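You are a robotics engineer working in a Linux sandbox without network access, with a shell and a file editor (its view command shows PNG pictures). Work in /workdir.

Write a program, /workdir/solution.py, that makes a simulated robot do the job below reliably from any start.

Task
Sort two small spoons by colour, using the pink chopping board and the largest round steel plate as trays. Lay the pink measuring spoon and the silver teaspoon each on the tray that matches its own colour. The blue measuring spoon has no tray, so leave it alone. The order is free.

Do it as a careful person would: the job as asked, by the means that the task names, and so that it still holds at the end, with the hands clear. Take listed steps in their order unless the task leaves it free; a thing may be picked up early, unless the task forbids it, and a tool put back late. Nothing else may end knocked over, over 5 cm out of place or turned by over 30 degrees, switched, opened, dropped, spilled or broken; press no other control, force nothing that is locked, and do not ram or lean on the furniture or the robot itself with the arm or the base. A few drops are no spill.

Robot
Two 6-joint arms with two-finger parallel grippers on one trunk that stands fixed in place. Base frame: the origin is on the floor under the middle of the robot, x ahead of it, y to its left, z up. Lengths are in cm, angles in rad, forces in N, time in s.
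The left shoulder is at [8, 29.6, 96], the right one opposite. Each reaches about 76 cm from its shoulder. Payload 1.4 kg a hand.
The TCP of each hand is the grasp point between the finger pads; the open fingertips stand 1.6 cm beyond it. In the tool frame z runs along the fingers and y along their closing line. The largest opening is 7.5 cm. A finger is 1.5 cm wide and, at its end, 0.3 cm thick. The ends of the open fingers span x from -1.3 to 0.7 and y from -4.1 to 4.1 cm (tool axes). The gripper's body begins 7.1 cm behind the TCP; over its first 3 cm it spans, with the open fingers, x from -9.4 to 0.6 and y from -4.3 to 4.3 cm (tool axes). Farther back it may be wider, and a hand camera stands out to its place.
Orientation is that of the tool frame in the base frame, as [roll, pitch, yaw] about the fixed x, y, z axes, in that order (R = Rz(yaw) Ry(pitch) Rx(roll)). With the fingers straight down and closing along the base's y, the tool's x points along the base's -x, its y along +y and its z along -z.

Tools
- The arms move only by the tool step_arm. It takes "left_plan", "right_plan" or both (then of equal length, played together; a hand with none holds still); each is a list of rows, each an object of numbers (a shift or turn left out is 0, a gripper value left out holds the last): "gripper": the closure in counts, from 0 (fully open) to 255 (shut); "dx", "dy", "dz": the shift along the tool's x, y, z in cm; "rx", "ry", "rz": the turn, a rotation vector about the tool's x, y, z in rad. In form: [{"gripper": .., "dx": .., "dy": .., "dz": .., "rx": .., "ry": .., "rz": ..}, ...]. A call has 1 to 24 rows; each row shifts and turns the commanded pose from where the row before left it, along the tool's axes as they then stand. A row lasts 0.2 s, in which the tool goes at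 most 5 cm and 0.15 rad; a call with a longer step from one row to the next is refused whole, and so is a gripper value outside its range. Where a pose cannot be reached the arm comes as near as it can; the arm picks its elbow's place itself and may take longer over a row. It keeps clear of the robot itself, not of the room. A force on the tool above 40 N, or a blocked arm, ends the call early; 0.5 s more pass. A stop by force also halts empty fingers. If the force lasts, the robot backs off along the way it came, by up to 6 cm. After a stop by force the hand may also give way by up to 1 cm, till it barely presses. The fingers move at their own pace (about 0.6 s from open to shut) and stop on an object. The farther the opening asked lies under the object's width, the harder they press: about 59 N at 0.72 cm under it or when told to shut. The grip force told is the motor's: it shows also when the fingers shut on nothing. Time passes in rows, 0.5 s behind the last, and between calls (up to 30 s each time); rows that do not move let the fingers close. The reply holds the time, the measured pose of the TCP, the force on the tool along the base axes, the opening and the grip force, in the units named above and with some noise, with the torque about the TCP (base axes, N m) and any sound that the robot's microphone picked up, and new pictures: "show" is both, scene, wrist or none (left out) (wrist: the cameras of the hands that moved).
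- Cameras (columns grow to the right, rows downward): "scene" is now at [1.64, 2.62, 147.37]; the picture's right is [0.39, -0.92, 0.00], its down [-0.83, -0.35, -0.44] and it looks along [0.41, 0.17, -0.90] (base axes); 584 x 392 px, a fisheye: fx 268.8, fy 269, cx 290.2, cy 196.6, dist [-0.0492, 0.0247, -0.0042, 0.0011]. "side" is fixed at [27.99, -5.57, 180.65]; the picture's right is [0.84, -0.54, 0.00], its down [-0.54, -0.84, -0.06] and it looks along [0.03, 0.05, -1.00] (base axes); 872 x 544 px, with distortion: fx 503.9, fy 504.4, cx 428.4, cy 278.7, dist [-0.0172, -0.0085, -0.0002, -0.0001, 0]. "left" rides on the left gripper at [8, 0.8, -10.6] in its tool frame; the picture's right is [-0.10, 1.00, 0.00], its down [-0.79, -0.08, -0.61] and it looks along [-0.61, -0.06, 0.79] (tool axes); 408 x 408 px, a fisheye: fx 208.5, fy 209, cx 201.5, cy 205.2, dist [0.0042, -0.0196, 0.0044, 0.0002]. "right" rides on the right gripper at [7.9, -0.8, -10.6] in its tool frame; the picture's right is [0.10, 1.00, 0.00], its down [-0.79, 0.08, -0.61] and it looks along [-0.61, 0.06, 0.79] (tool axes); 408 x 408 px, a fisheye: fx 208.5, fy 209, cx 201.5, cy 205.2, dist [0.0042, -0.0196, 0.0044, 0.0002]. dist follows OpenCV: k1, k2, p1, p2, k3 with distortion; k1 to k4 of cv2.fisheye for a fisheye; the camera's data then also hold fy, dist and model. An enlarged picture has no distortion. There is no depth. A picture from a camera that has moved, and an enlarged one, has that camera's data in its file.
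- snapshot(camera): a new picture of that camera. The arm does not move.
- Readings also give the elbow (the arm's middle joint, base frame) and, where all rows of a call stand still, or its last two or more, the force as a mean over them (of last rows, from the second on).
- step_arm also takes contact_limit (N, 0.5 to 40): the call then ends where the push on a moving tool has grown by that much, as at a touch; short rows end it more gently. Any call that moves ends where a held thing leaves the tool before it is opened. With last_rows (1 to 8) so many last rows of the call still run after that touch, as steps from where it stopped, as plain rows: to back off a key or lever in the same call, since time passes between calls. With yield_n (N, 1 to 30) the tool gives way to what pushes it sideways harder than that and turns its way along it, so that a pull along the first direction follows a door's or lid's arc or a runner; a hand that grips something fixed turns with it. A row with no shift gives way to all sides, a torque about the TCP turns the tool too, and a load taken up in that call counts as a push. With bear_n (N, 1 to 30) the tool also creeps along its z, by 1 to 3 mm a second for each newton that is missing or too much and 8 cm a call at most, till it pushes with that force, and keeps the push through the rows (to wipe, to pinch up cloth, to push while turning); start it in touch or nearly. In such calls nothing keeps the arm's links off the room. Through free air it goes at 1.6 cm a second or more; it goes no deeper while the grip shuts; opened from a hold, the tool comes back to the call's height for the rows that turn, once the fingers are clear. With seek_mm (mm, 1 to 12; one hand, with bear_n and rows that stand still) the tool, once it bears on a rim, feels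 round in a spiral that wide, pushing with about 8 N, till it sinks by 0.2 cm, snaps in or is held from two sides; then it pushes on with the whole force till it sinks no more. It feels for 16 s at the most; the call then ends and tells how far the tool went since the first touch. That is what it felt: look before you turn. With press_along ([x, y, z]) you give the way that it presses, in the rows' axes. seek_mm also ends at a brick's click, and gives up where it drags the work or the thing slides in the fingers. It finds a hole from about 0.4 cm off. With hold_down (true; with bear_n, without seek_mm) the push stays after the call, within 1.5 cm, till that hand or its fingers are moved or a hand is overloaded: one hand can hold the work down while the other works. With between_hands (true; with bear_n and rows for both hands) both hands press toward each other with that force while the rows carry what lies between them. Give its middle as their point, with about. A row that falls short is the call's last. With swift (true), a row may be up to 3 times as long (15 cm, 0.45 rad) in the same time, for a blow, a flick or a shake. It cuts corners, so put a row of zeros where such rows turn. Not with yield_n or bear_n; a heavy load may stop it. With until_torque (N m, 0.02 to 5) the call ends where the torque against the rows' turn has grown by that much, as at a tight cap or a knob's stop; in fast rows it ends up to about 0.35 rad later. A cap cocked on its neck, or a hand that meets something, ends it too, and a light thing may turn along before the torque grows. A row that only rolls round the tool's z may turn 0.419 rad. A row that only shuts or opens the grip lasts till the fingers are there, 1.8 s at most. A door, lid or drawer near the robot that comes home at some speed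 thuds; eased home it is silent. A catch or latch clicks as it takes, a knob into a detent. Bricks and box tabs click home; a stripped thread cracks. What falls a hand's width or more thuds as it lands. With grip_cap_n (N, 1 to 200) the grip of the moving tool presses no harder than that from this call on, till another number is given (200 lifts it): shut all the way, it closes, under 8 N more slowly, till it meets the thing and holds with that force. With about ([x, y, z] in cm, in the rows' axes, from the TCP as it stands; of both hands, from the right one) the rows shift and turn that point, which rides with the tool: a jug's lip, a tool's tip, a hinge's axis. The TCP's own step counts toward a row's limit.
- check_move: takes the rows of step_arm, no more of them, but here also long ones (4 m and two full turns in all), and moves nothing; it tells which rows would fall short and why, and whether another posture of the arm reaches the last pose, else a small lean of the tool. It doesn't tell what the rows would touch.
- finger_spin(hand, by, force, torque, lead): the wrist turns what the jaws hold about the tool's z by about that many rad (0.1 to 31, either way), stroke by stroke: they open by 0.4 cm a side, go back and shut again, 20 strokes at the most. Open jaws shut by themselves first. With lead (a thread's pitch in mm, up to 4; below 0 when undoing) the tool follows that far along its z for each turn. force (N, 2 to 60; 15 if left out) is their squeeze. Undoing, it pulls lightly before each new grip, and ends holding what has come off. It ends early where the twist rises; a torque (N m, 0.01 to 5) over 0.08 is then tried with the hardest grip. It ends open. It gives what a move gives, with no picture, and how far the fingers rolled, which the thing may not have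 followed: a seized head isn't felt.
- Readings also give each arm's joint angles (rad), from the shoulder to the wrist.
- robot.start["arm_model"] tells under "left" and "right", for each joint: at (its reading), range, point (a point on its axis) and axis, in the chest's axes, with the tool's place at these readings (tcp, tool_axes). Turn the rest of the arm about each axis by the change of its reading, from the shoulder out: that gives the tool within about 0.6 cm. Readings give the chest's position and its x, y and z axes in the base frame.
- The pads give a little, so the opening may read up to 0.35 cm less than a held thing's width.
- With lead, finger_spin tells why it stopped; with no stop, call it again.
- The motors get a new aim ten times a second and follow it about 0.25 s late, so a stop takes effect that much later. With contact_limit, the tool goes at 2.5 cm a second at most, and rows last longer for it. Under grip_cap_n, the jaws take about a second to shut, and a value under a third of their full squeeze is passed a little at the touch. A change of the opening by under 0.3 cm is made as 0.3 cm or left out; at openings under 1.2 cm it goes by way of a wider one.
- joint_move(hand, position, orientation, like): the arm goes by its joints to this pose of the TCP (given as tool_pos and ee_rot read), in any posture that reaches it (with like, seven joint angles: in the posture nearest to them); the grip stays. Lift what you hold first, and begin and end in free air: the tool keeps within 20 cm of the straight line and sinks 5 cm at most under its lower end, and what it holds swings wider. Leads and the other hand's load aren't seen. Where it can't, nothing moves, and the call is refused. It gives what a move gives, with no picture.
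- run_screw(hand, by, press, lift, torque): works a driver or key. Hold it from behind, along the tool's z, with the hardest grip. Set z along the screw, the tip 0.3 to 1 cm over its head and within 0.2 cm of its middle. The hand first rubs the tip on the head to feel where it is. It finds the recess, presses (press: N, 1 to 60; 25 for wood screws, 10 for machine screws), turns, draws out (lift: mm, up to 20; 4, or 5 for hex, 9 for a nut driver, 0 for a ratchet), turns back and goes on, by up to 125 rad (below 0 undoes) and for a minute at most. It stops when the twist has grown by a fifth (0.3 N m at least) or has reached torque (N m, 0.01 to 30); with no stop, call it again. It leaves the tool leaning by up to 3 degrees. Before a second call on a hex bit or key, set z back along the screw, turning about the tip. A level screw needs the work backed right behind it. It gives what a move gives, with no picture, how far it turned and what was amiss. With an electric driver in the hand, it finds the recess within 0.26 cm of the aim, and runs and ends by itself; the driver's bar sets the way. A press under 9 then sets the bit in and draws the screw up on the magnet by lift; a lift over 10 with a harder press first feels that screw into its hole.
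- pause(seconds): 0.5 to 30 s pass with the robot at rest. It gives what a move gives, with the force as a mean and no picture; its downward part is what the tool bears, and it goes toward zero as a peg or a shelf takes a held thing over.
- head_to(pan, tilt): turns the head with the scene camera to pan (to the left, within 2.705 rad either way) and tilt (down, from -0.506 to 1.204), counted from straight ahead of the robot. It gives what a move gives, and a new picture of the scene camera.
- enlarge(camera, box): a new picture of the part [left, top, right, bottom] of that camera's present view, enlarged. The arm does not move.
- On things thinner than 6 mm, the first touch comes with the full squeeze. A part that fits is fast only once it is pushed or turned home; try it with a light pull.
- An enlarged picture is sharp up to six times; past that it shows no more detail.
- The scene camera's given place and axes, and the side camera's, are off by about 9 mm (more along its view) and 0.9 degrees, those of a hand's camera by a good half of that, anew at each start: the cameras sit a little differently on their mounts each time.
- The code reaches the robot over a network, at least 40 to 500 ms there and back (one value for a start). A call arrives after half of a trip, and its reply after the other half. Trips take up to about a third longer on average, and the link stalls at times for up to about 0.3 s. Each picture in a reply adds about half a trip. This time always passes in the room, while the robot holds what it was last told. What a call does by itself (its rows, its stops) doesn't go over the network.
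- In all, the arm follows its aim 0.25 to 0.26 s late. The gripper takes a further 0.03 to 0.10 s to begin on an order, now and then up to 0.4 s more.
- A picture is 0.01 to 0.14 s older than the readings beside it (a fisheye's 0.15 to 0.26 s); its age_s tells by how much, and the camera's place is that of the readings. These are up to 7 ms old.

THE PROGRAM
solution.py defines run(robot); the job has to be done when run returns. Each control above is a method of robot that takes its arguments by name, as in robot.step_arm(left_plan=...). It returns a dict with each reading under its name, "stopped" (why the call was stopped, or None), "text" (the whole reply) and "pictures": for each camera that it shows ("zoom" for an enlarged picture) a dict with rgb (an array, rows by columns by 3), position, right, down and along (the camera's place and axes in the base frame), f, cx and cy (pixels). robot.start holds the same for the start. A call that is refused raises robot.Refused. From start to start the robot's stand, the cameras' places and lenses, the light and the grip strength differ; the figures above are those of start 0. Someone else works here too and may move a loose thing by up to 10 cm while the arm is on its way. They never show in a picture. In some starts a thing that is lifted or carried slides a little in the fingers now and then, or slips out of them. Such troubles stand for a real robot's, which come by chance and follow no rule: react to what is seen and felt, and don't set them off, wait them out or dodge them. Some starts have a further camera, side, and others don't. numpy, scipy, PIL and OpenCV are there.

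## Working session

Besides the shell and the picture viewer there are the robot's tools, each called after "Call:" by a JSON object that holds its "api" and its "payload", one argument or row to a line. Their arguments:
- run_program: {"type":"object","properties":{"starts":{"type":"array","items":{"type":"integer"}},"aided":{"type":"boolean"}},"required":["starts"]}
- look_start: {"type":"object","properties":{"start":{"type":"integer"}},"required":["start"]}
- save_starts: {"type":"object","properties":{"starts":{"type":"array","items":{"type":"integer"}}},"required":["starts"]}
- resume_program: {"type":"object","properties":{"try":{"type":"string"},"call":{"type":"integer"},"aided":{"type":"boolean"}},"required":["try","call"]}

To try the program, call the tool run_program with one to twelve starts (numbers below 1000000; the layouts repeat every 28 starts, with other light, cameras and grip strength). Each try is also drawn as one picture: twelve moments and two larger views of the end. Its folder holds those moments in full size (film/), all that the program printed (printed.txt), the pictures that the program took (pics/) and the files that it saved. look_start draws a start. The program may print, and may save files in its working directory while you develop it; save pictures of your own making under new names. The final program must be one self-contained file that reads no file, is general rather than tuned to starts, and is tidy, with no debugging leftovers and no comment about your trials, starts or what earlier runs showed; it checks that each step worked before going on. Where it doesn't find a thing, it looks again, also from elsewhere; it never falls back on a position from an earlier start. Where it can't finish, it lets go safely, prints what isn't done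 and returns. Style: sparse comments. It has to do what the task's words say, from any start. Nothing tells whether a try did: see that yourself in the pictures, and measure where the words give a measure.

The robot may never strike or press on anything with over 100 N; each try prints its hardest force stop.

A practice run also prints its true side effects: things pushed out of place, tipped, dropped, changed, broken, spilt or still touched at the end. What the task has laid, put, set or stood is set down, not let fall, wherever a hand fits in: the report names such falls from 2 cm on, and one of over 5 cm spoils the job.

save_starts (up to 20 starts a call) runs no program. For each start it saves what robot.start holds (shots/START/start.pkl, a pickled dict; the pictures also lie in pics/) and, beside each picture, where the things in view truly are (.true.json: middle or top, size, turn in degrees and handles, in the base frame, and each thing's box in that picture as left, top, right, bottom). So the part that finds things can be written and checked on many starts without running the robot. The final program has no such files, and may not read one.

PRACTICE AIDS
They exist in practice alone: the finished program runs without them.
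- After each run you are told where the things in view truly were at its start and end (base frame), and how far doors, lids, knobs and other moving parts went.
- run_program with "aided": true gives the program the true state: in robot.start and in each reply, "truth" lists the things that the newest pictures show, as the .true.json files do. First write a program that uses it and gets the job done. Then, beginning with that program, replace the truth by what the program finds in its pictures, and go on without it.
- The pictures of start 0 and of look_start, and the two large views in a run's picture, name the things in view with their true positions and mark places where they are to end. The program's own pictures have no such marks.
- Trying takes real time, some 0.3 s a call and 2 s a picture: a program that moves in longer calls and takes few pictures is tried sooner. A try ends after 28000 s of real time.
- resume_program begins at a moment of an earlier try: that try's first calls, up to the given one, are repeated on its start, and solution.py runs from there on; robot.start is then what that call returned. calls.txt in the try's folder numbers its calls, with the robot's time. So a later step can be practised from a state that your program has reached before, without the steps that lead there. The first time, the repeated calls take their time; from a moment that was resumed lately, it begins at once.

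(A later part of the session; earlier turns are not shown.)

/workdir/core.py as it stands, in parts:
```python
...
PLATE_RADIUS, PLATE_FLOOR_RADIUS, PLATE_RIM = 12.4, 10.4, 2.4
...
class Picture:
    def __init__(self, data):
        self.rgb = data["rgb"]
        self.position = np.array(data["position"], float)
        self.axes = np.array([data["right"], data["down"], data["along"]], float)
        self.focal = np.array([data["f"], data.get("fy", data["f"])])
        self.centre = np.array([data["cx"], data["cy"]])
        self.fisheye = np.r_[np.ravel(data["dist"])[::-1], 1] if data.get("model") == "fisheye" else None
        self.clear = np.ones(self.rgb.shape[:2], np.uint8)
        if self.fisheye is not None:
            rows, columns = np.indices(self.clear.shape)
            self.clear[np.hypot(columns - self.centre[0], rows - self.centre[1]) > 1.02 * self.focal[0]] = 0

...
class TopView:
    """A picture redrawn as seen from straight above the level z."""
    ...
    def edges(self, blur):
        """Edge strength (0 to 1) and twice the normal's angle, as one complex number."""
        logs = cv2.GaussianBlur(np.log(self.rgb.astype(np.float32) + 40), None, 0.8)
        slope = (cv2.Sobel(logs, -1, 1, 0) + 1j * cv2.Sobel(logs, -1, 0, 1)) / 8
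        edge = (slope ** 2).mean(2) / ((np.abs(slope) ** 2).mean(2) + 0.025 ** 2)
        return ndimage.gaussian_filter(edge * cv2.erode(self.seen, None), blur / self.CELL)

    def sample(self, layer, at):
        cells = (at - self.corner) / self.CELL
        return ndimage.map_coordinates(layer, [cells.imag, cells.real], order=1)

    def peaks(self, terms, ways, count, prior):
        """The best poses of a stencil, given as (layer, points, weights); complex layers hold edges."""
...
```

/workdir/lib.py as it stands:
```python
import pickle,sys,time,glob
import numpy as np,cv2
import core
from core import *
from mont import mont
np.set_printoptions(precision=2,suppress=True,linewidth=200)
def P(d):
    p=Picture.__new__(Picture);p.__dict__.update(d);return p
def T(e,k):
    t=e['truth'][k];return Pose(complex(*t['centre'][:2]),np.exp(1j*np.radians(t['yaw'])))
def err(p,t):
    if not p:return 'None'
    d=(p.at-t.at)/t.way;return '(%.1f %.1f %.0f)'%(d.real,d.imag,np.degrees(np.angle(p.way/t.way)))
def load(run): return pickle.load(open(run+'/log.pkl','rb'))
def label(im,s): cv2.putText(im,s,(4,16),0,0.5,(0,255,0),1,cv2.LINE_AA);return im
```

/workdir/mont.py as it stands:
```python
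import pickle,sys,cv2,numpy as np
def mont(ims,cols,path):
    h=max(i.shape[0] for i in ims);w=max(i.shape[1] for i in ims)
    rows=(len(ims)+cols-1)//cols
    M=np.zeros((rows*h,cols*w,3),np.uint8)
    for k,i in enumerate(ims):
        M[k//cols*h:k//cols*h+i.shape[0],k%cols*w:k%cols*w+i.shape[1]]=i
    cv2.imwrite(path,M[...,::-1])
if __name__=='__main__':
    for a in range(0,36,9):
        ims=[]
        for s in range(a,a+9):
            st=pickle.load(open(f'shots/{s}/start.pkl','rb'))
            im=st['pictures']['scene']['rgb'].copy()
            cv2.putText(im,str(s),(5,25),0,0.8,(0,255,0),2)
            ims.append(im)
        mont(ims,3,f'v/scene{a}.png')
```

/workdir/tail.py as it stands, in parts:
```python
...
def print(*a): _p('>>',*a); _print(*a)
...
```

View /workdir/v/a.png

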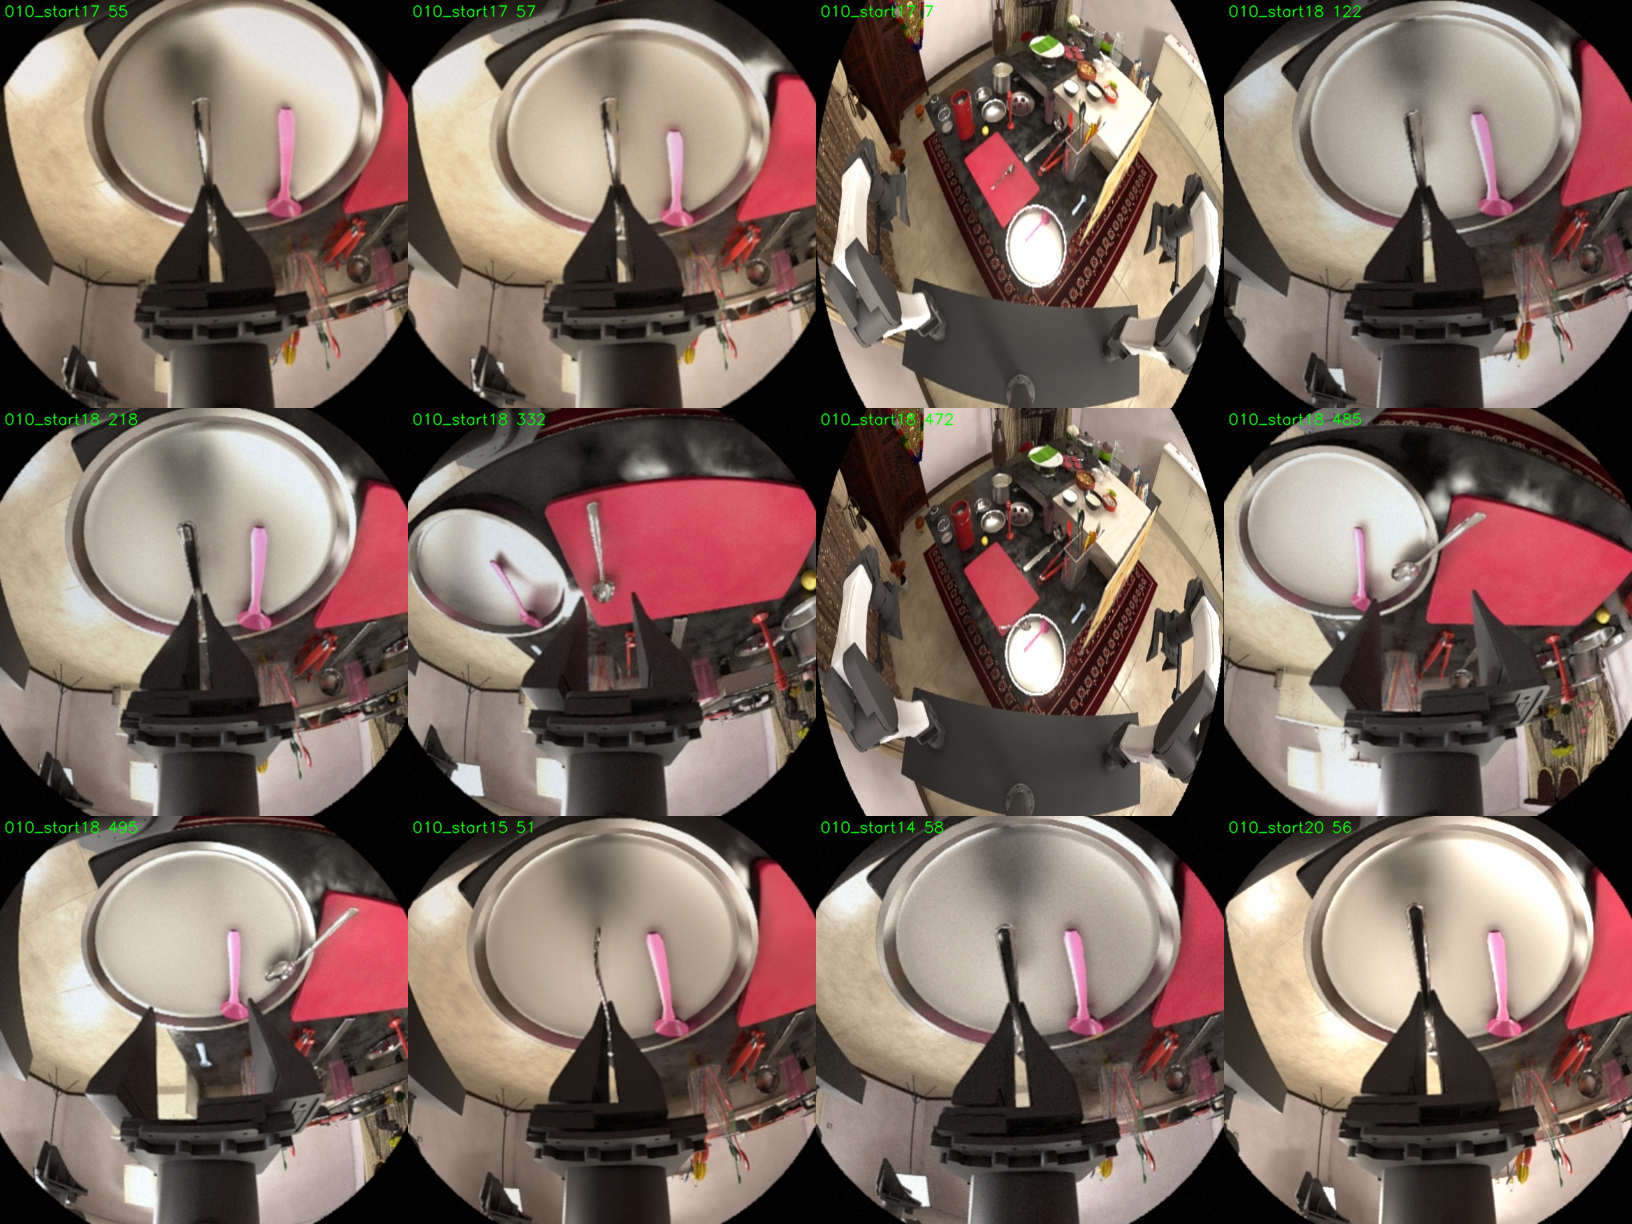

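```bash
cd /workdir && sed -n 8,62p runs/010_start17/trace.txt; echo; sed -n 8,75p runs/010_start18/trace.txt
```

```text
   3.6 WITHDRAW
   5.6    #3 l 7 [23.81 43.84 98.11] F [-2.1, -4.7, -4.3] gap 7.5 0.0  
   5.6 SURVEY
   6.9 board (60.0 16.0 135) err(0.7 0.2 180) z 76.86 [-0.  0.  0.] 0.0s
   6.9 plate (35.4 -3.2 0) err(0.3 -0.3 45) 0.2s
   6.9 board (59.8 15.8 135) err(0.6 -0.0 -180) z 76.67 [ 0. -0.  0.] 0.0s
   6.9 plate (35.6 -2.8 0) err(0.2 0.1 45) 0.0s
   6.9 spoon tea zoom (57.8 13.8 -43) 0.66 err(0.6 0.1 2) 4.6s
   6.9 spoon pink zoom (41.7 -3.9 -47) 0.36 err(1.4 0.1 -2) 5.5s
   6.9 CALIBRATE
  13.7    #6 l 3 [23.87 43.87 98.16] F [-2.3, -1.8, -1.1] gap 3.39 0.1  
  16.9    #7 l 13 [49.53 21.69 85.46] F [-5.8, 0.9, -0.9] gap 3.39 0.0  
  18.0    #8 l 2 [49.63 21.67 85.53] F [-4.4, 1.0, -0.6] gap 3.39 0.0  
  18.0 mount [ 0.44 -0.57  0.29]
  19.0    #9 l 2 [49.64 21.67 85.53] F [-5.5, 0.4, -0.6] gap 3.39 0.0  
  19.0 board~ (57.2 15.0 135) err(-0.7 -2.4 -180) 0.6s
  19.0 board (59.7 15.9 133) err(0.5 -0.1 178) z 75.73 [-0.44 -3.66  0.  ] 0.0s
  19.0 PICK teaspoon
  20.6    #10 l 3 [49.65 21.66 85.53] F [-4.4, 0.9, -1.0] gap 3.39 0.1  
  20.6 PLAN_GRASP teaspoon
  20.6   plan (57.2+14.4j) -43.0 [18.] 0.0s
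  22.0    #11 l 3 [54.97 16.52 83.59] F [-12.4, 3.7, -1.2] gap 3.39 0.0  
  23.0       TRUTH tea [50.4, 10.4, 77.9] -57.0 13 [76.9, 79.0]
  23.0    #12 l 2 [54.97 16.52 83.54] F [-7.7, 2.4, -0.7] gap 3.39 0.1  
  23.0 board~ (59.7 16.3 133) err(0.3 0.2 178) 0.6s
  23.0 track tea (50.7 10.3 -57) 0.68 err(0.3 0.2 0) 0.9s
  23.0 PLAN_GRASP teaspoon
  23.0   plan (50.2+11j) -57.0 [18.] 0.0s
  24.6    #13 l 3 [48.56 13.77 82.82] F [8.8, -3.0, -0.3] gap 3.39 0.0  
  25.6    #14 l 2 [48.54 13.75 82.8 ] F [5.0, -1.3, 0.4] gap 3.39 0.0  
  25.6 board~ (59.7 16.1 133) err(0.4 0.1 178) 0.3s
  25.6 track tea (50.7 10.2 -57) 0.78 err(0.3 0.2 -0) 0.3s
  25.6 PLAN_GRASP teaspoon
  25.6   plan (50.2+11j) -57.0 [18.] 0.0s
  27.0    #15 l 2 [50.03 11.1  79.16] F [-9.2, 5.8, 0.1] gap 3.39 0.0  
  28.1    #16 l 2 [50.06 11.08 79.2 ] F [-5.1, 3.0, 0.8] gap 3.39 0.0  
  28.1 track tea (50.8 10.3 -57) 0.77 err(0.3 0.3 -0) 0.5s
  29.3    #17 l 2 [50.39 10.98 78.96] F [-2.0, 2.1, 0.9] gap 3.39 0.0  
  30.3    #18 l 2 [50.52 11.04 78.57] F [-6.1, 2.8, 1.7] gap 3.39 0.1  
  31.3    #19 l 2 [50.53 10.92 78.31] F [2.8, -0.4, 2.1] gap 3.39 0.2  
  32.4    #20 l 2 [50.52 10.94 77.9 ] F [-3.1, 2.5, 2.4] gap 3.39 0.1  
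  33.4    #21 l 2 [50.61 10.87 77.49] F [-0.6, -0.4, 1.8] gap 3.39 0.0  
  34.4    #22 l 2 [50.57 10.88 77.02] F [0.9, -0.2, 1.1] gap 3.39 0.1  
  35.4    #23 l 2 [50.52 10.94 76.87] F [-0.5, -0.4, 2.6] gap 3.39 0.1  
  36.4    #24 l 2 [50.51 10.93 76.86] F [2.7, -0.4, 4.7] gap 3.39 0.0  
  37.4    #25 l 2 [50.52 10.93 76.83] F [-3.9, 1.5, 6.1] gap 3.39 0.0  
  38.4    #26 l 2 [50.53 10.94 76.83] F [-3.7, 0.7, 6.6] gap 3.39 0.0  
  39.6    #27 l 3 [50.54 10.87 76.89] F [3.7, -1.5, 2.7] gap 3.39 0.1  
  40.7    #28 l 2 [50.54 10.91 76.87] F [-0.8, 1.0, 2.8] gap 3.39 0.1  
  40.7 track tea (50.5 10.8 -57) 0.75 err(-0.3 0.3 0) 0.1s
  43.9    #29 l 7 [50.59 10.91 76.87] F [-4.4, 1.9, 2.8] gap 0.48 29.7  
  43.9 PLACE
  43.9 PLAN_SPOT
  43.9   plan (33.6-3.8j) -57.0 [] 0.0s
  43.9 CARRY

   3.2 WITHDRAW
   4.6    #3 l 2 [32.02 22.37 97.7 ] F [-3.0, 1.3, -2.8] gap 7.5 0.0  
   6.8    #4 l 6 [24.24 44.08 97.98] F [1.2, -0.8, 0.6] gap 7.5 0.1  
   6.8 SURVEY
   8.4 board (60.2 16.5 135) err(0.5 0.7 -180) z 75.66 [ 0. -0.  0.] 0.0s
   8.4 plate (35.8 -3.3 0) err(0.7 -0.1 45) 0.4s
   8.4 board (59.8 16.2 136) err(0.4 0.3 -179) z 75.98 [ 0. -0.  0.] 0.1s
   8.4 plate (36.0 -2.7 0) err(0.4 0.5 45) 0.2s
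   8.4 spoon tea zoom (58.0 14.3 -43) 0.67 err(0.4 0.5 2) 5.6s
   8.4 spoon pink zoom (42.0 -3.6 -46) 0.61 err(1.5 0.5 -1) 5.2s
   8.4 CALIBRATE
  16.6    #7 l 3 [24.26 44.08 97.98] F [2.5, 1.7, 0.8] gap 3.41 0.0  
  20.2    #8 l 13 [49.68 21.79 85.3 ] F [-8.4, 1.7, -0.4] gap 3.41 0.2  
  21.5    #9 l 2 [49.67 21.78 85.31] F [-4.8, 0.6, -0.2] gap 3.41 0.1  
  21.5 mount [0.53 0.12 0.42]
  23.1    #10 l 2 [49.68 21.77 85.31] F [-4.9, 0.8, -0.2] gap 3.41 0.1  
  23.1 board~ (59.2 15.4 136) err(0.5 -0.7 -179) 0.2s
  23.1 board (59.9 15.7 135) err(0.8 -0.1 180) z 75.81 [ 1.   -1.14  0.  ] 0.0s
  23.1 PICK teaspoon
  25.1    #11 l 3 [49.68 21.76 85.31] F [-3.1, 0.2, -0.1] gap 3.41 0.1  
  25.1 PLAN_GRASP teaspoon
  25.1   plan (57.3+14.9j) -43.0 [18.] 0.0s
  26.7    #12 l 3 [54.98 16.96 83.73] F [-12.5, 4.7, -1.5] gap 3.41 0.1  
  28.1    #13 l 2 [54.99 16.93 83.75] F [-6.9, 1.0, -0.5] gap 3.41 0.0  
  28.1 board~ (59.9 15.9 135) err(0.7 0.1 180) 0.3s
  28.1 track tea (57.8 13.6 -44) 0.80 err(0.7 -0.1 1) 0.4s
  28.1 PLAN_GRASP teaspoon
  28.1   plan (57.1+14.2j) -44.0 [18.] 0.0s
  30.0    #14 l 2 [57.19 14.29 79.25] F [-14.8, 4.6, 0.0] gap 3.41 0.1  
  31.4    #15 l 2 [57.33 14.23 79.37] F [-6.6, 2.9, -0.4] gap 3.41 0.0  
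  31.4 track tea (57.7 13.7 -45) 0.79 err(0.7 -0.1 -0) 0.2s
  33.1    #16 l 2 [57.33 14.22 79.2 ] F [-4.8, 1.5, 1.5] gap 3.41 0.1  
  34.5    #17 l 2 [57.47 14.22 78.78] F [1.1, 0.4, 2.0] gap 3.41 0.1  
  35.8    #18 l 2 [57.41 14.21 78.35] F [0.7, 0.4, 1.1] gap 3.41 0.2  
  37.2    #19 l 2 [57.51 14.24 78.05] F [0.1, 0.0, 1.6] gap 3.41 0.1  
  38.5    #20 l 2 [57.5  14.18 77.67] F [3.7, -1.4, 1.3] gap 3.41 0.1  
  39.9    #21 l 2 [57.49 14.24 77.3 ] F [5.0, -2.1, 1.6] gap 3.41 0.0  
  41.3    #22 l 2 [57.41 14.23 77.1 ] F [-6.7, 2.3, 3.8] gap 3.41 0.0  
  42.6    #23 l 2 [57.42 14.22 77.1 ] F [6.6, -0.7, 5.1] gap 3.41 0.5  
  44.0    #24 l 2 [57.41 14.19 77.08] F [0.6, 0.5, 5.7] gap 3.41 1.0  
  45.4    #25 l 2 [57.42 14.23 77.06] F [5.4, -1.7, 6.9] gap 3.41 0.2  
  47.0    #26 l 3 [57.4  14.18 77.1 ] F [-7.8, 2.7, 3.1] gap 3.41 0.2  
  48.4    #27 l 2 [57.42 14.21 77.11] F [-2.9, 0.7, 3.1] gap 3.41 0.5  
  48.4 track tea (57.4 14.2 -45) 0.77 err(0.0 0.1 0) 0.1s
  52.3    #28 l 7 [57.46 13.99 77.1 ] F [-3.1, 1.3, 2.3] gap 0.48 32.8  
  52.3 PLACE
  52.3 PLAN_SPOT
  52.3   plan (34.2-3.9j) -59.0 [] 0.0s
  52.3 CARRY
  54.2    #29 l 4 [56.64 14.29 78.26] F [-7.1, 1.4, -1.6] gap 0.48 33.1  
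  55.8    #30 l 3 [56.72 14.29 80.29] F [-3.6, 1.7, -2.2] gap 0.48 33.2  
  57.1    #31 l 2 [55.37 13.32 80.59] F [13.0, -4.8, -0.6] gap 0.48 33.4  
  58.6    #32 l 3 [52.2  10.75 80.65] F [11.8, -3.2, -1.5] gap 0.48 33.2  
  60.6    #33 l 3 [49.39  8.17 80.73] F [0.4, 0.5, 0.3] gap 0.0 0.0 stopped in row 3 (left hand): the held thing left the tool; the commanded pose is now the measured one 
  60.6 >> Looking again: the teaspoon slipped out of the fingers.
  60.6 WITHDRAW
  62.4    #34 l 3 [46.97  9.56 86.27] F [6.2, -4.4, 0.2] gap 0.0 0.0  
  64.1    #35 l 4 [47.31  9.53 98.42] F [-0.6, -0.4, 0.7] gap 0.0 0.2  
  67.5    #36 l 12 [24.24 44.01 98.06] F [3.1, 0.7, 2.6] gap 0.0 0.1  
  67.5 SURVEY
  68.9       TRUTH tea [49.8, 10.3, 77.9] -48.0 13 [76.9, 79.0]
  68.9 board (60.2 16.5 136) err(0.4 0.7 -179) z 75.77 [ 0. -0.  0.] 0.0s
  68.9 plate (35.8 -3.1 0) err(0.5 0.1 45) 0.3s
  68.9 board (59.8 16.2 136) err(0.4 0.3 -179) z 75.98 [ 0. -0.  0.] 0.0s
  68.9 plate (36.0 -2.7 0) err(0.4 0.5 45) 0.0s
  68.9 spoon tea zoom (50.6 10.3 -46) 0.63 err(0.5 0.6 2) 2.7s
  68.9 spoon pink zoom (42.1 -3.7 -46) 0.61 err(1.6 0.5 -1) 2.4s
  68.9 PICK teaspoon
```

```bash
cd /workdir && for d in runs/010_start*; do echo -n "$d "; grep -A0 -E "board \(" $d/trace.txt | grep -v "\[ *-*0\. *-*0\. *0\.\]" | head -3 | cut -c1-100; done; grep -vE "^ *[0-9.]+    #" runs/010_start21/trace.txt | grep -vE "board|PLAN|plate" | head -120
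```

```text
runs/010_start0 --
--
  18.0 board (55.7 20.4 136) err(-0.5 0.3 -179) z 76.95 [-1.07 -2.2   0.  ] 0.1s
runs/010_start1 --
--
  19.5 board (62.8 19.7 133) err(0.1 -0.1 178) z 77.26 [-2.04  0.47  0.  ] 0.0s
runs/010_start11 --
--
  18.7 board (59.7 15.7 134) err(0.7 -0.2 179) z 76.07 [-0.36 -2.54  0.  ] 0.1s
runs/010_start12 --
--
  17.6 board (62.8 19.9 136) err(-0.2 0.0 -179) z 76.27 [-3.26 -6.43  0.  ] 0.0s
runs/010_start14 --
--
  20.8 board (62.8 19.2 132) err(0.4 -0.5 177) z 76.60 [-1.92 -0.21  0.  ] 0.0s
runs/010_start15 --
--
  17.8 board (59.8 15.7 135) err(0.7 -0.1 -180) z 76.60 [ 1.45 -0.01  0.  ] 0.0s
runs/010_start16 --
--
  22.4 board (62.9 18.7 130) err(0.8 -0.7 175) z 76.25 [-2.04 -1.05  0.  ] 0.0s
runs/010_start17 --
--
  19.0 board (59.7 15.9 133) err(0.5 -0.1 178) z 75.73 [-0.44 -3.66  0.  ] 0.0s
runs/010_start18 --
--
  23.1 board (59.9 15.7 135) err(0.8 -0.1 180) z 75.81 [ 1.   -1.14  0.  ] 0.0s
runs/010_start19 --
--
  20.4 board (59.7 15.8 135) err(0.6 -0.2 180) z 76.94 [1.48 2.13 0.  ] 0.0s
runs/010_start20 --
--
  19.7 board (59.3 16.2 134) err(0.0 -0.1 179) z 77.01 [-1.38 -0.9   0.  ] 0.0s
runs/010_start21 --
--
  19.6 board (59.7 16.1 136) err(0.3 0.1 -179) z 76.60 [ 2.15 -0.63  0.  ] 0.0s
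   0.0       TRUTH pink [40.6, -2.9, 77.2] -45.0 20 [75.7, 78.8]
   0.0       TRUTH tea [57.3, 14.1, 77.9] -45.0 0 [77.2, 78.6]
   0.0       TRUTH blue [50.7, -22.5, 76.6] -45.0 0 [76.0, 77.2]
   3.5 WITHDRAW
   5.7 SURVEY
   7.2 spoon tea zoom (58.1 14.9 -44) 0.68 err(0.0 1.1 1) 6.7s
   7.2 spoon pink zoom (41.3 -2.2 -47) 0.44 err(0.0 1.0 -2) 3.9s
   7.2 CALIBRATE
  18.4 mount [0.1  0.63 0.12]
  19.6 PICK teaspoon
  21.1   plan (57.5+15.5j) -44.0 [18.] 0.0s
  23.4 track tea (57.4 13.7 -44) 0.82 err(0.4 -0.2 1) 0.5s
  23.4   plan (56.8+14.3j) -44.0 [18.] 0.0s
  25.9       TRUTH tea [62.2, 15.6, 77.9] -38.0 13 [76.9, 79.0]
  25.9 track tea (62.4 15.4 -34) 0.75 err(0.3 -0.0 4) 0.1s
  29.0 track tea (62.5 15.6 -34) 0.75 err(0.2 0.2 4) 0.1s
  31.3 track tea (62.5 15.6 -35) 0.72 err(0.2 0.1 3) 0.1s
  33.7 track tea (62.5 15.4 -36) 0.76 err(0.3 0.0 2) 0.1s
  42.2 track tea (62.4 15.4 -35) 0.77 err(0.3 -0.0 3) 0.1s
  42.2 >> Looking again: the fingers missed the teaspoon.
  42.2 WITHDRAW
  47.8 SURVEY
  49.0 spoon tea zoom (62.9 16.5 -36) 0.56 err(-0.1 1.2 2) 2.4s
  49.0 spoon pink zoom (41.9 -2.8 -47) 0.47 err(0.8 1.0 -2) 2.3s
  49.0 PICK teaspoon
  55.7   plan (62.1+17.1j) -36.0 [24.] 0.0s
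  60.6 track tea (62.6 15.0 -36) 0.76 err(0.6 -0.2 2) 0.2s
  60.6   plan (61.8+15.6j) -36.0 [24.] 0.0s
  63.2 track tea (62.5 15.1 -36) 0.78 err(0.5 -0.3 2) 0.2s
  73.9 track tea (62.2 15.5 -35) 0.81 err(0.1 -0.1 3) 0.2s
  77.2 PLACE
  77.2   plan (32.9-3.9j) -51.0 [] 0.0s
  77.2 CARRY
  80.5 >> Looking again: the teaspoon slipped out of the fingers.
  80.5 WITHDRAW
  84.8 SURVEY
  85.9       TRUTH tea [61.6, 16.7, 77.9] -47.0 0 [77.2, 78.6]
  85.9 spoon tea zoom (62.5 17.5 -45) 0.64 err(0.0 1.2 2) 3.1s
  85.9 spoon pink zoom (41.9 -2.8 -47) 0.48 err(0.8 1.0 -2) 2.6s
  85.9 PICK teaspoon
  93.0   plan (61.9+18.1j) -45.0 [24.] 0.0s
  97.8 track tea (61.6 16.6 -46) 0.81 err(0.1 -0.1 1) 0.2s
  97.8   plan (60.9+17.2j) -46.0 [22.] 0.0s
 100.5 track tea (61.6 16.5 -46) 0.79 err(0.1 -0.2 1) 0.1s
 109.4 track tea (61.4 16.8 -45) 0.79 err(-0.2 -0.0 2) 0.1s
 112.7 >> Looking again: the fingers shut on nothing.
 112.7 WITHDRAW
 118.5 SURVEY
 119.6 spoon tea zoom (62.5 17.5 -45) 0.64 err(0.1 1.2 2) 2.7s
 119.6 spoon pink zoom (41.8 -2.7 -48) 0.47 err(0.7 1.0 -3) 3.2s
 119.6 PICK teaspoon
 126.7   plan (61.9+18.1j) -45.0 [24.] 0.0s
 131.5 track tea (61.4 16.8 -46) 0.81 err(-0.2 -0.1 1) 0.2s
 131.5   plan (60.8+17.4j) -46.0 [22.] 0.0s
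 134.1 track tea (61.4 16.7 -46) 0.80 err(-0.2 -0.1 1) 0.2s
 147.0 track tea (61.5 16.6 -46) 0.79 err(0.0 -0.2 1) 0.2s
 150.4 PLACE
 150.4   plan (33.3-1.8j) -61.0 [] 0.0s
 150.4 CARRY
 156.2 >> Looking again: the teaspoon slipped out of the fingers.
 156.2 WITHDRAW
 161.9 SURVEY
 163.1       TRUTH tea [53.8, 12.0, 77.9] -47.0 18 [76.8, 79.1]
 163.1 spoon tea zoom (54.6 12.7 -48) 0.69 err(0.0 1.0 -1) 2.5s
 163.1 spoon pink zoom (41.8 -2.8 -47) 0.47 err(0.8 1.0 -2) 2.5s
 163.1 PICK teaspoon
 170.3   plan (54+13.4j) -48.0 [18.] 0.0s
 174.8 track tea (53.6 11.9 -47) 0.79 err(-0.1 -0.2 -0) 0.2s
 174.8   plan (53+12.6j) -47.0 [18.] 0.0s
 177.3 track tea (53.6 11.8 -48) 0.77 err(-0.0 -0.3 -1) 0.2s
 192.2 track tea (53.6 11.8 -46) 0.74 err(0.0 -0.2 1) 0.2s
 195.9 PLACE
 195.9   plan (33.6-2.4j) -62.0 [] 0.0s
 195.9 CARRY
 208.1       TRUTH tea [34.2, -2.6, 81.0] -63.0 9 [79.3, 82.7]
 227.1       TRUTH tea [34.8, -3.3, 77.1] -64.0 6 [76.3, 78.0]
 227.1 RELEASE
 232.8 WITHDRAW
 238.9 SURVEY
 240.0       TRUTH pink [39.8, -3.0, 77.2] -45.0 20 [75.7, 78.8]
 240.0       TRUTH tea [33.7, -3.5, 77.1] -64.0 18 [76.0, 78.3]
 240.0 spoon tea zoom (34.5 -2.8 -68) 0.34 err(-0.3 1.0 -4) 2.4s
 240.0 spoon pink zoom (40.6 -2.5 -46) 0.42 err(0.2 0.9 -1) 2.3s
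 240.0 SEARCH teaspoon
 251.9 spoon tea hand (33.2 -3.4 -64) 0.45 err(-0.3 -0.4 -0) 0.7s
 255.8 spoon tea hand (33.6 -3.2 -65) 0.42 err(-0.3 0.0 -1) 0.6s
 259.9 spoon tea hand (33.3 -3.3 -64) 0.46 err(-0.3 -0.3 0) 0.6s
 263.7 spoon tea hand (33.5 -3.1 113) 0.30 err(-0.5 0.0 177) 0.6s
 268.3 spoon tea hand (45.1 2.1 120) 0.29 err(-0.1 12.7 -176) 0.6s
 272.4 spoon tea hand (47.9 2.2 -41) 0.24 err(1.1 15.3 23) 0.6s
 277.2 spoon tea hand (70.9 29.0 141) 0.11 err(-12.9 47.7 -155) 0.6s
 281.3 spoon tea hand (71.9 30.2 135) 0.12 err(-13.6 49.1 -161) 0.6s
 285.0 spoon tea hand (60.0 3.4 32) 0.14 err(5.4 26.7 96) 0.6s
 289.0 spoon tea hand (48.6 8.4 98) 0.06 err(-4.2 18.6 162) 0.6s
 289.0 PICK pink measuring spoon
 292.5   plan (39.9-1.9j) -46.0 [18.] 0.0s
 295.7 track pink (39.6 -3.2 -47) 0.69 err(0.0 -0.3 -2) 0.2s
 295.7   plan (39-2.6j) -47.0 [18.] 0.0s
 298.0 track pink (39.6 -3.4 -45) 0.72 err(0.1 -0.4 0) 0.1s
 312.0       TRUTH pink [40.0, -3.3, 77.2] -45.0 20 [75.7, 78.8]
 312.0       TRUTH tea [34.0, -3.7, 77.1] -64.0 18 [76.0, 78.3]
 312.0 track pink (39.9 -3.4 -45) 0.66 err(0.0 -0.1 0) 0.1s
 315.4 PLACE
 315.4   plan (58.7+17.6j) -47.0 [] 0.0s
 315.4 CARRY
 329.5       TRUTH pink [59.5, 17.2, 81.0] -45.0 27 [78.1, 83.8]
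 329.5       TRUTH tea [34.5, -3.4, 77.1] -64.0 18 [76.0, 78.3]
 342.9       TRUTH pink [59.6, 17.3, 78.3] -46.0 27 [76.3, 80.3]
 342.9 RELEASE
 347.9 WITHDRAW
 352.3 SURVEY
 353.5 spoon tea zoom (35.2 -2.8 -67) 0.39 err(-0.3 0.9 -3) 2.8s
 353.5 spoon pink zoom (60.6 18.1 -48) 0.70 err(0.1 1.2 -1) 2.7s
 353.5 WITHDRAW
 360.8 >> Done: both spoons lie on their trays.
```

```bash
cd /workdir && cat > an26.py <<'E'
from lib import *
def scan(p,near,z):
    view=TopView(p,near,13+PLATE_RADIUS+2,z+PLATE_RIM)
    normals=np.exp(2j*np.pi*np.arange(90)/90);E=view.edges(0.2);out=[]
    for s in np.arange(0.82,1.2,0.03):
        radii=s*PLATE_RADIUS+np.array([-0.6,-0.3,0.0])
        st=(E,np.outer(radii,normals).ravel(),np.tile(normals**2,3)/270)
        pl,sc=view.peaks([st],[1],1,lambda at:-np.abs(at-near)/1000)[0]
        out.append((s,sc,pl.at,view.sample(view.seen,pl.at+s*PLATE_RADIUS*normals).mean()))
    return out,view
ims=[]
for run in sorted(glob.glob('runs/010_*')):
    L=[e for e in load(run) if e['kind']=='plate' and e['pic']['fisheye'] is not None and e['pic']['position'][2]<120]
    for e in L[:3]:
        p=P(e['pic']);o,view=scan(p,e['near'],e['floor']);t=T(e,'plate')
        b=max(o,key=lambda x:x[1])
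        print(run[5:],e['t'],'z %.1f cam %.1f'%(e['floor'],p.position[2]),e['out'] and np.round(e['out'][0]-t.at,1),'best s %.2f sc %.2f'%b[:2],np.round(b[2]-t.at,1),'seen %.2f'%b[3],' '.join('%.2f'%x[1] for x in o))
        if e is L[0]:
            im=view.rgb.copy();c=(t.at-view.corner)*10;cv2.circle(im,(int(c.real),int(c.imag)),124,(0,255,0),1);ims.append(label(cv2.resize(im[::-1].copy(),(400,400)),run[5:]))
mont(ims,4,'v/a.png')
E
python an26.py
```

```text
010_start0 57.3 z 75.8 cam 89.9 (0.9+0.8j) best s 1.06 sc 0.46 (1.5+0.6j) seen 0.76 0.35 0.44 0.44 0.41 0.41 0.32 0.36 0.45 0.46 0.35 0.29 0.25 0.25
010_start0 75.8 z 75.8 cam 85.5 None best s 0.82 sc 0.31 (-0.9+2.6j) seen 0.68 0.31 0.23 0.24 0.25 0.24 0.21 0.17 0.21 0.25 0.26 0.22 0.18 0.16
010_start0 100.8 z 75.8 cam 93.2 (0.5+1.1j) best s 1.00 sc 0.54 (0.5+1.1j) seen 0.91 0.35 0.46 0.49 0.43 0.45 0.53 0.54 0.49 0.33 0.28 0.26 0.24 0.22
010_start1 88.9 z 76.1 cam 90.1 (0.9-0.2j) best s 1.03 sc 0.52 (1.1-0.6j) seen 0.83 0.42 0.46 0.42 0.44 0.37 0.39 0.49 0.52 0.43 0.33 0.28 0.24 0.21
010_start1 106.7 z 76.1 cam 85.7 (1.3-0.8j) best s 1.03 sc 0.32 (1.1-0.8j) seen 0.62 0.26 0.29 0.29 0.27 0.23 0.22 0.29 0.32 0.27 0.20 0.18 0.15 0.13
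010_start1 130.6 z 76.1 cam 93.5 (0.4-0.1j) best s 1.00 sc 0.50 (0.4-0.1j) seen 0.71 0.31 0.40 0.39 0.41 0.43 0.49 0.50 0.41 0.29 0.24 0.22 0.20 0.18
010_start11 52.1 z 74.9 cam 88.3 (0.7-0.1j) best s 1.03 sc 0.50 (0.9-0.1j) seen 0.86 0.32 0.40 0.37 0.35 0.35 0.38 0.44 0.50 0.43 0.33 0.28 0.24 0.22
010_start11 67.4 z 74.9 cam 85.3 (0.7-0.2j) best s 1.03 sc 0.44 (1.1-0.4j) seen 0.83 0.38 0.30 0.32 0.32 0.33 0.31 0.37 0.44 0.40 0.32 0.26 0.23 0.20
010_start11 91.4 z 74.9 cam 91.8 (0.4+0.1j) best s 1.00 sc 0.48 (0.4+0.1j) seen 0.71 0.27 0.36 0.40 0.37 0.42 0.46 0.48 0.43 0.31 0.25 0.22 0.20 0.18
010_start12 98.8 z 75.1 cam 89.5 (1+2.3j) best s 1.06 sc 0.44 (2+2.1j) seen 0.82 0.35 0.38 0.39 0.43 0.42 0.34 0.34 0.43 0.44 0.42 0.36 0.30 0.27
010_start12 115.1 z 75.1 cam 85.6 None best s 0.88 sc 0.35 (-0.8+2.3j) seen 0.80 0.34 0.33 0.35 0.35 0.29 0.27 0.25 0.27 0.30 0.31 0.30 0.26 0.24
010_start12 139.1 z 75.1 cam 92.6 (0.9+2j) best s 0.97 sc 0.45 (1.1+1.8j) seen 0.73 0.27 0.37 0.35 0.37 0.44 0.45 0.42 0.31 0.26 0.21 0.19 0.18 0.17
010_start14 58.1 z 75.8 cam 89.0 (0.9-0.1j) best s 1.00 sc 0.48 (0.9-0.1j) seen 0.80 0.40 0.34 0.35 0.32 0.38 0.47 0.48 0.38 0.30 0.23 0.21 0.19 0.18
010_start14 77.2 z 75.8 cam 84.4 (0.8-0.4j) best s 0.97 sc 0.32 (0.8-0.2j) seen 0.68 0.25 0.29 0.28 0.24 0.30 0.32 0.30 0.23 0.19 0.16 0.14 0.12 0.11
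010_start14 102.2 z 75.8 cam 92.8 (0.5+0.4j) best s 0.94 sc 0.52 (0.3+0.2j) seen 0.81 0.37 0.44 0.40 0.42 0.52 0.51 0.44 0.32 0.26 0.22 0.20 0.19 0.17
010_start15 51.2 z 76.3 cam 90.1 (-0.9-0.8j) best s 0.94 sc 0.54 (-0.7-0.2j) seen 0.87 0.43 0.41 0.48 0.48 0.54 0.47 0.34 0.29 0.24 0.22 0.21 0.20 0.19
010_start15 67.3 z 76.3 cam 85.7 None best s 0.88 sc 0.43 (-0.7-0.4j) seen 0.84 0.36 0.36 0.43 0.43 0.33 0.25 0.21 0.18 0.16 0.14 0.14 0.13 0.12
010_start15 91.5 z 76.3 cam 93.4 (-0.8+0.1j) best s 0.94 sc 0.55 (-0-0.7j) seen 0.79 0.44 0.42 0.48 0.49 0.55 0.50 0.39 0.33 0.26 0.22 0.20 0.19 0.17
010_start16 28.4 z 75.0 cam 93.4 (1.4+0.8j) best s 1.03 sc 0.60 (1.2+0.8j) seen 0.90 0.35 0.50 0.55 0.48 0.45 0.53 0.60 0.60 0.42 0.31 0.27 0.24 0.22
010_start16 81.0 z 75.6 cam 88.8 (1+0.8j) best s 0.94 sc 0.42 (1.2+0.6j) seen 0.71 0.36 0.39 0.35 0.35 0.42 0.40 0.33 0.25 0.20 0.18 0.16 0.16 0.15
010_start16 103.3 z 75.6 cam 84.0 None best s 0.94 sc 0.26 (1.1+1.1j) seen 0.56 0.20 0.16 0.19 0.25 0.26 0.21 0.16 0.12 0.13 0.13 0.15 0.14 0.13
010_start17 54.7 z 75.7 cam 89.3 (0.2+2.8j) best s 0.94 sc 0.44 (0.4+1.6j) seen 0.68 0.42 0.40 0.38 0.42 0.44 0.36 0.26 0.22 0.20 0.18 0.16 0.15 0.14
010_start17 56.9 z 75.7 cam 89.3 None best s 0.91 sc 0.52 (0.4+2j) seen 0.86 0.42 0.39 0.44 0.52 0.50 0.37 0.28 0.24 0.22 0.20 0.20 0.19 0.19
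010_start17 130.9 z 75.7 cam 89.3 (0.1+2.6j) best s 0.82 sc 0.45 (-1.3+1.4j) seen 0.90 0.45 0.43 0.39 0.43 0.44 0.36 0.27 0.24 0.22 0.20 0.19 0.18 0.16
010_start18 122.5 z 75.9 cam 89.6 None best s 0.91 sc 0.52 (-0.4+1.1j) seen 0.84 0.39 0.47 0.51 0.52 0.42 0.29 0.25 0.22 0.21 0.19 0.19 0.18 0.18
010_start18 218.4 z 75.9 cam 89.6 None best s 0.91 sc 0.54 (-0.4+0.9j) seen 0.86 0.44 0.47 0.51 0.54 0.43 0.32 0.27 0.24 0.21 0.19 0.17 0.16 0.15
010_start18 331.8 z 75.9 cam 93.6 (-0.2+2.9j) best s 0.91 sc 0.60 (0.4+1.9j) seen 0.93 0.45 0.37 0.46 0.60 0.56 0.41 0.36 0.29 0.25 0.25 0.25 0.23 0.21
010_start19 111.1 z 76.3 cam 90.5 (-1.3-1.3j) best s 0.97 sc 0.50 (-1.3-1.1j) seen 0.84 0.44 0.37 0.44 0.48 0.48 0.50 0.41 0.32 0.28 0.24 0.22 0.21 0.20
010_start19 134.4 z 76.3 cam 86.0 None best s 0.91 sc 0.40 (-1.5-1.1j) seen 0.80 0.33 0.37 0.36 0.40 0.39 0.29 0.25 0.21 0.18 0.16 0.15 0.15 0.14
010_start19 162.7 z 76.3 cam 93.7 (-0.7-1.4j) best s 0.97 sc 0.57 (-0.7-1.6j) seen 0.88 0.37 0.47 0.47 0.50 0.50 0.57 0.52 0.42 0.38 0.33 0.29 0.25 0.23
010_start20 56.1 z 76.0 cam 90.6 (0.5+0j) best s 1.03 sc 0.49 (0.7-0.2j) seen 0.83 0.39 0.46 0.39 0.41 0.37 0.41 0.48 0.49 0.37 0.28 0.25 0.23 0.21
010_start20 73.5 z 76.0 cam 86.2 (0.9-0.2j) best s 1.03 sc 0.36 (0.7-0.4j) seen 0.65 0.34 0.29 0.32 0.31 0.29 0.27 0.33 0.36 0.28 0.21 0.19 0.17 0.16
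010_start20 98.0 z 76.0 cam 93.9 (0.4+0j) best s 0.97 sc 0.55 (0.4+0j) seen 0.85 0.33 0.45 0.46 0.44 0.47 0.55 0.51 0.41 0.30 0.25 0.22 0.20 0.18
010_start21 208.1 z 76.1 cam 90.1 (-0.5+0.3j) best s 0.97 sc 0.52 (-0.5+0.1j) seen 0.85 0.41 0.36 0.40 0.45 0.49 0.52 0.40 0.30 0.25 0.22 0.21 0.20 0.19
010_start21 227.1 z 76.1 cam 85.5 None best s 0.91 sc 0.39 (-0.7+0.3j) seen 0.68 0.27 0.30 0.32 0.39 0.36 0.28 0.23 0.20 0.17 0.15 0.14 0.13 0.12
010_start21 251.9 z 76.1 cam 94.2 (-0.6+0.2j) best s 0.97 sc 0.59 (-0.6+0.2j) seen 0.89 0.49 0.51 0.50 0.49 0.58 0.59 0.52 0.39 0.31 0.28 0.25 0.23 0.22
```

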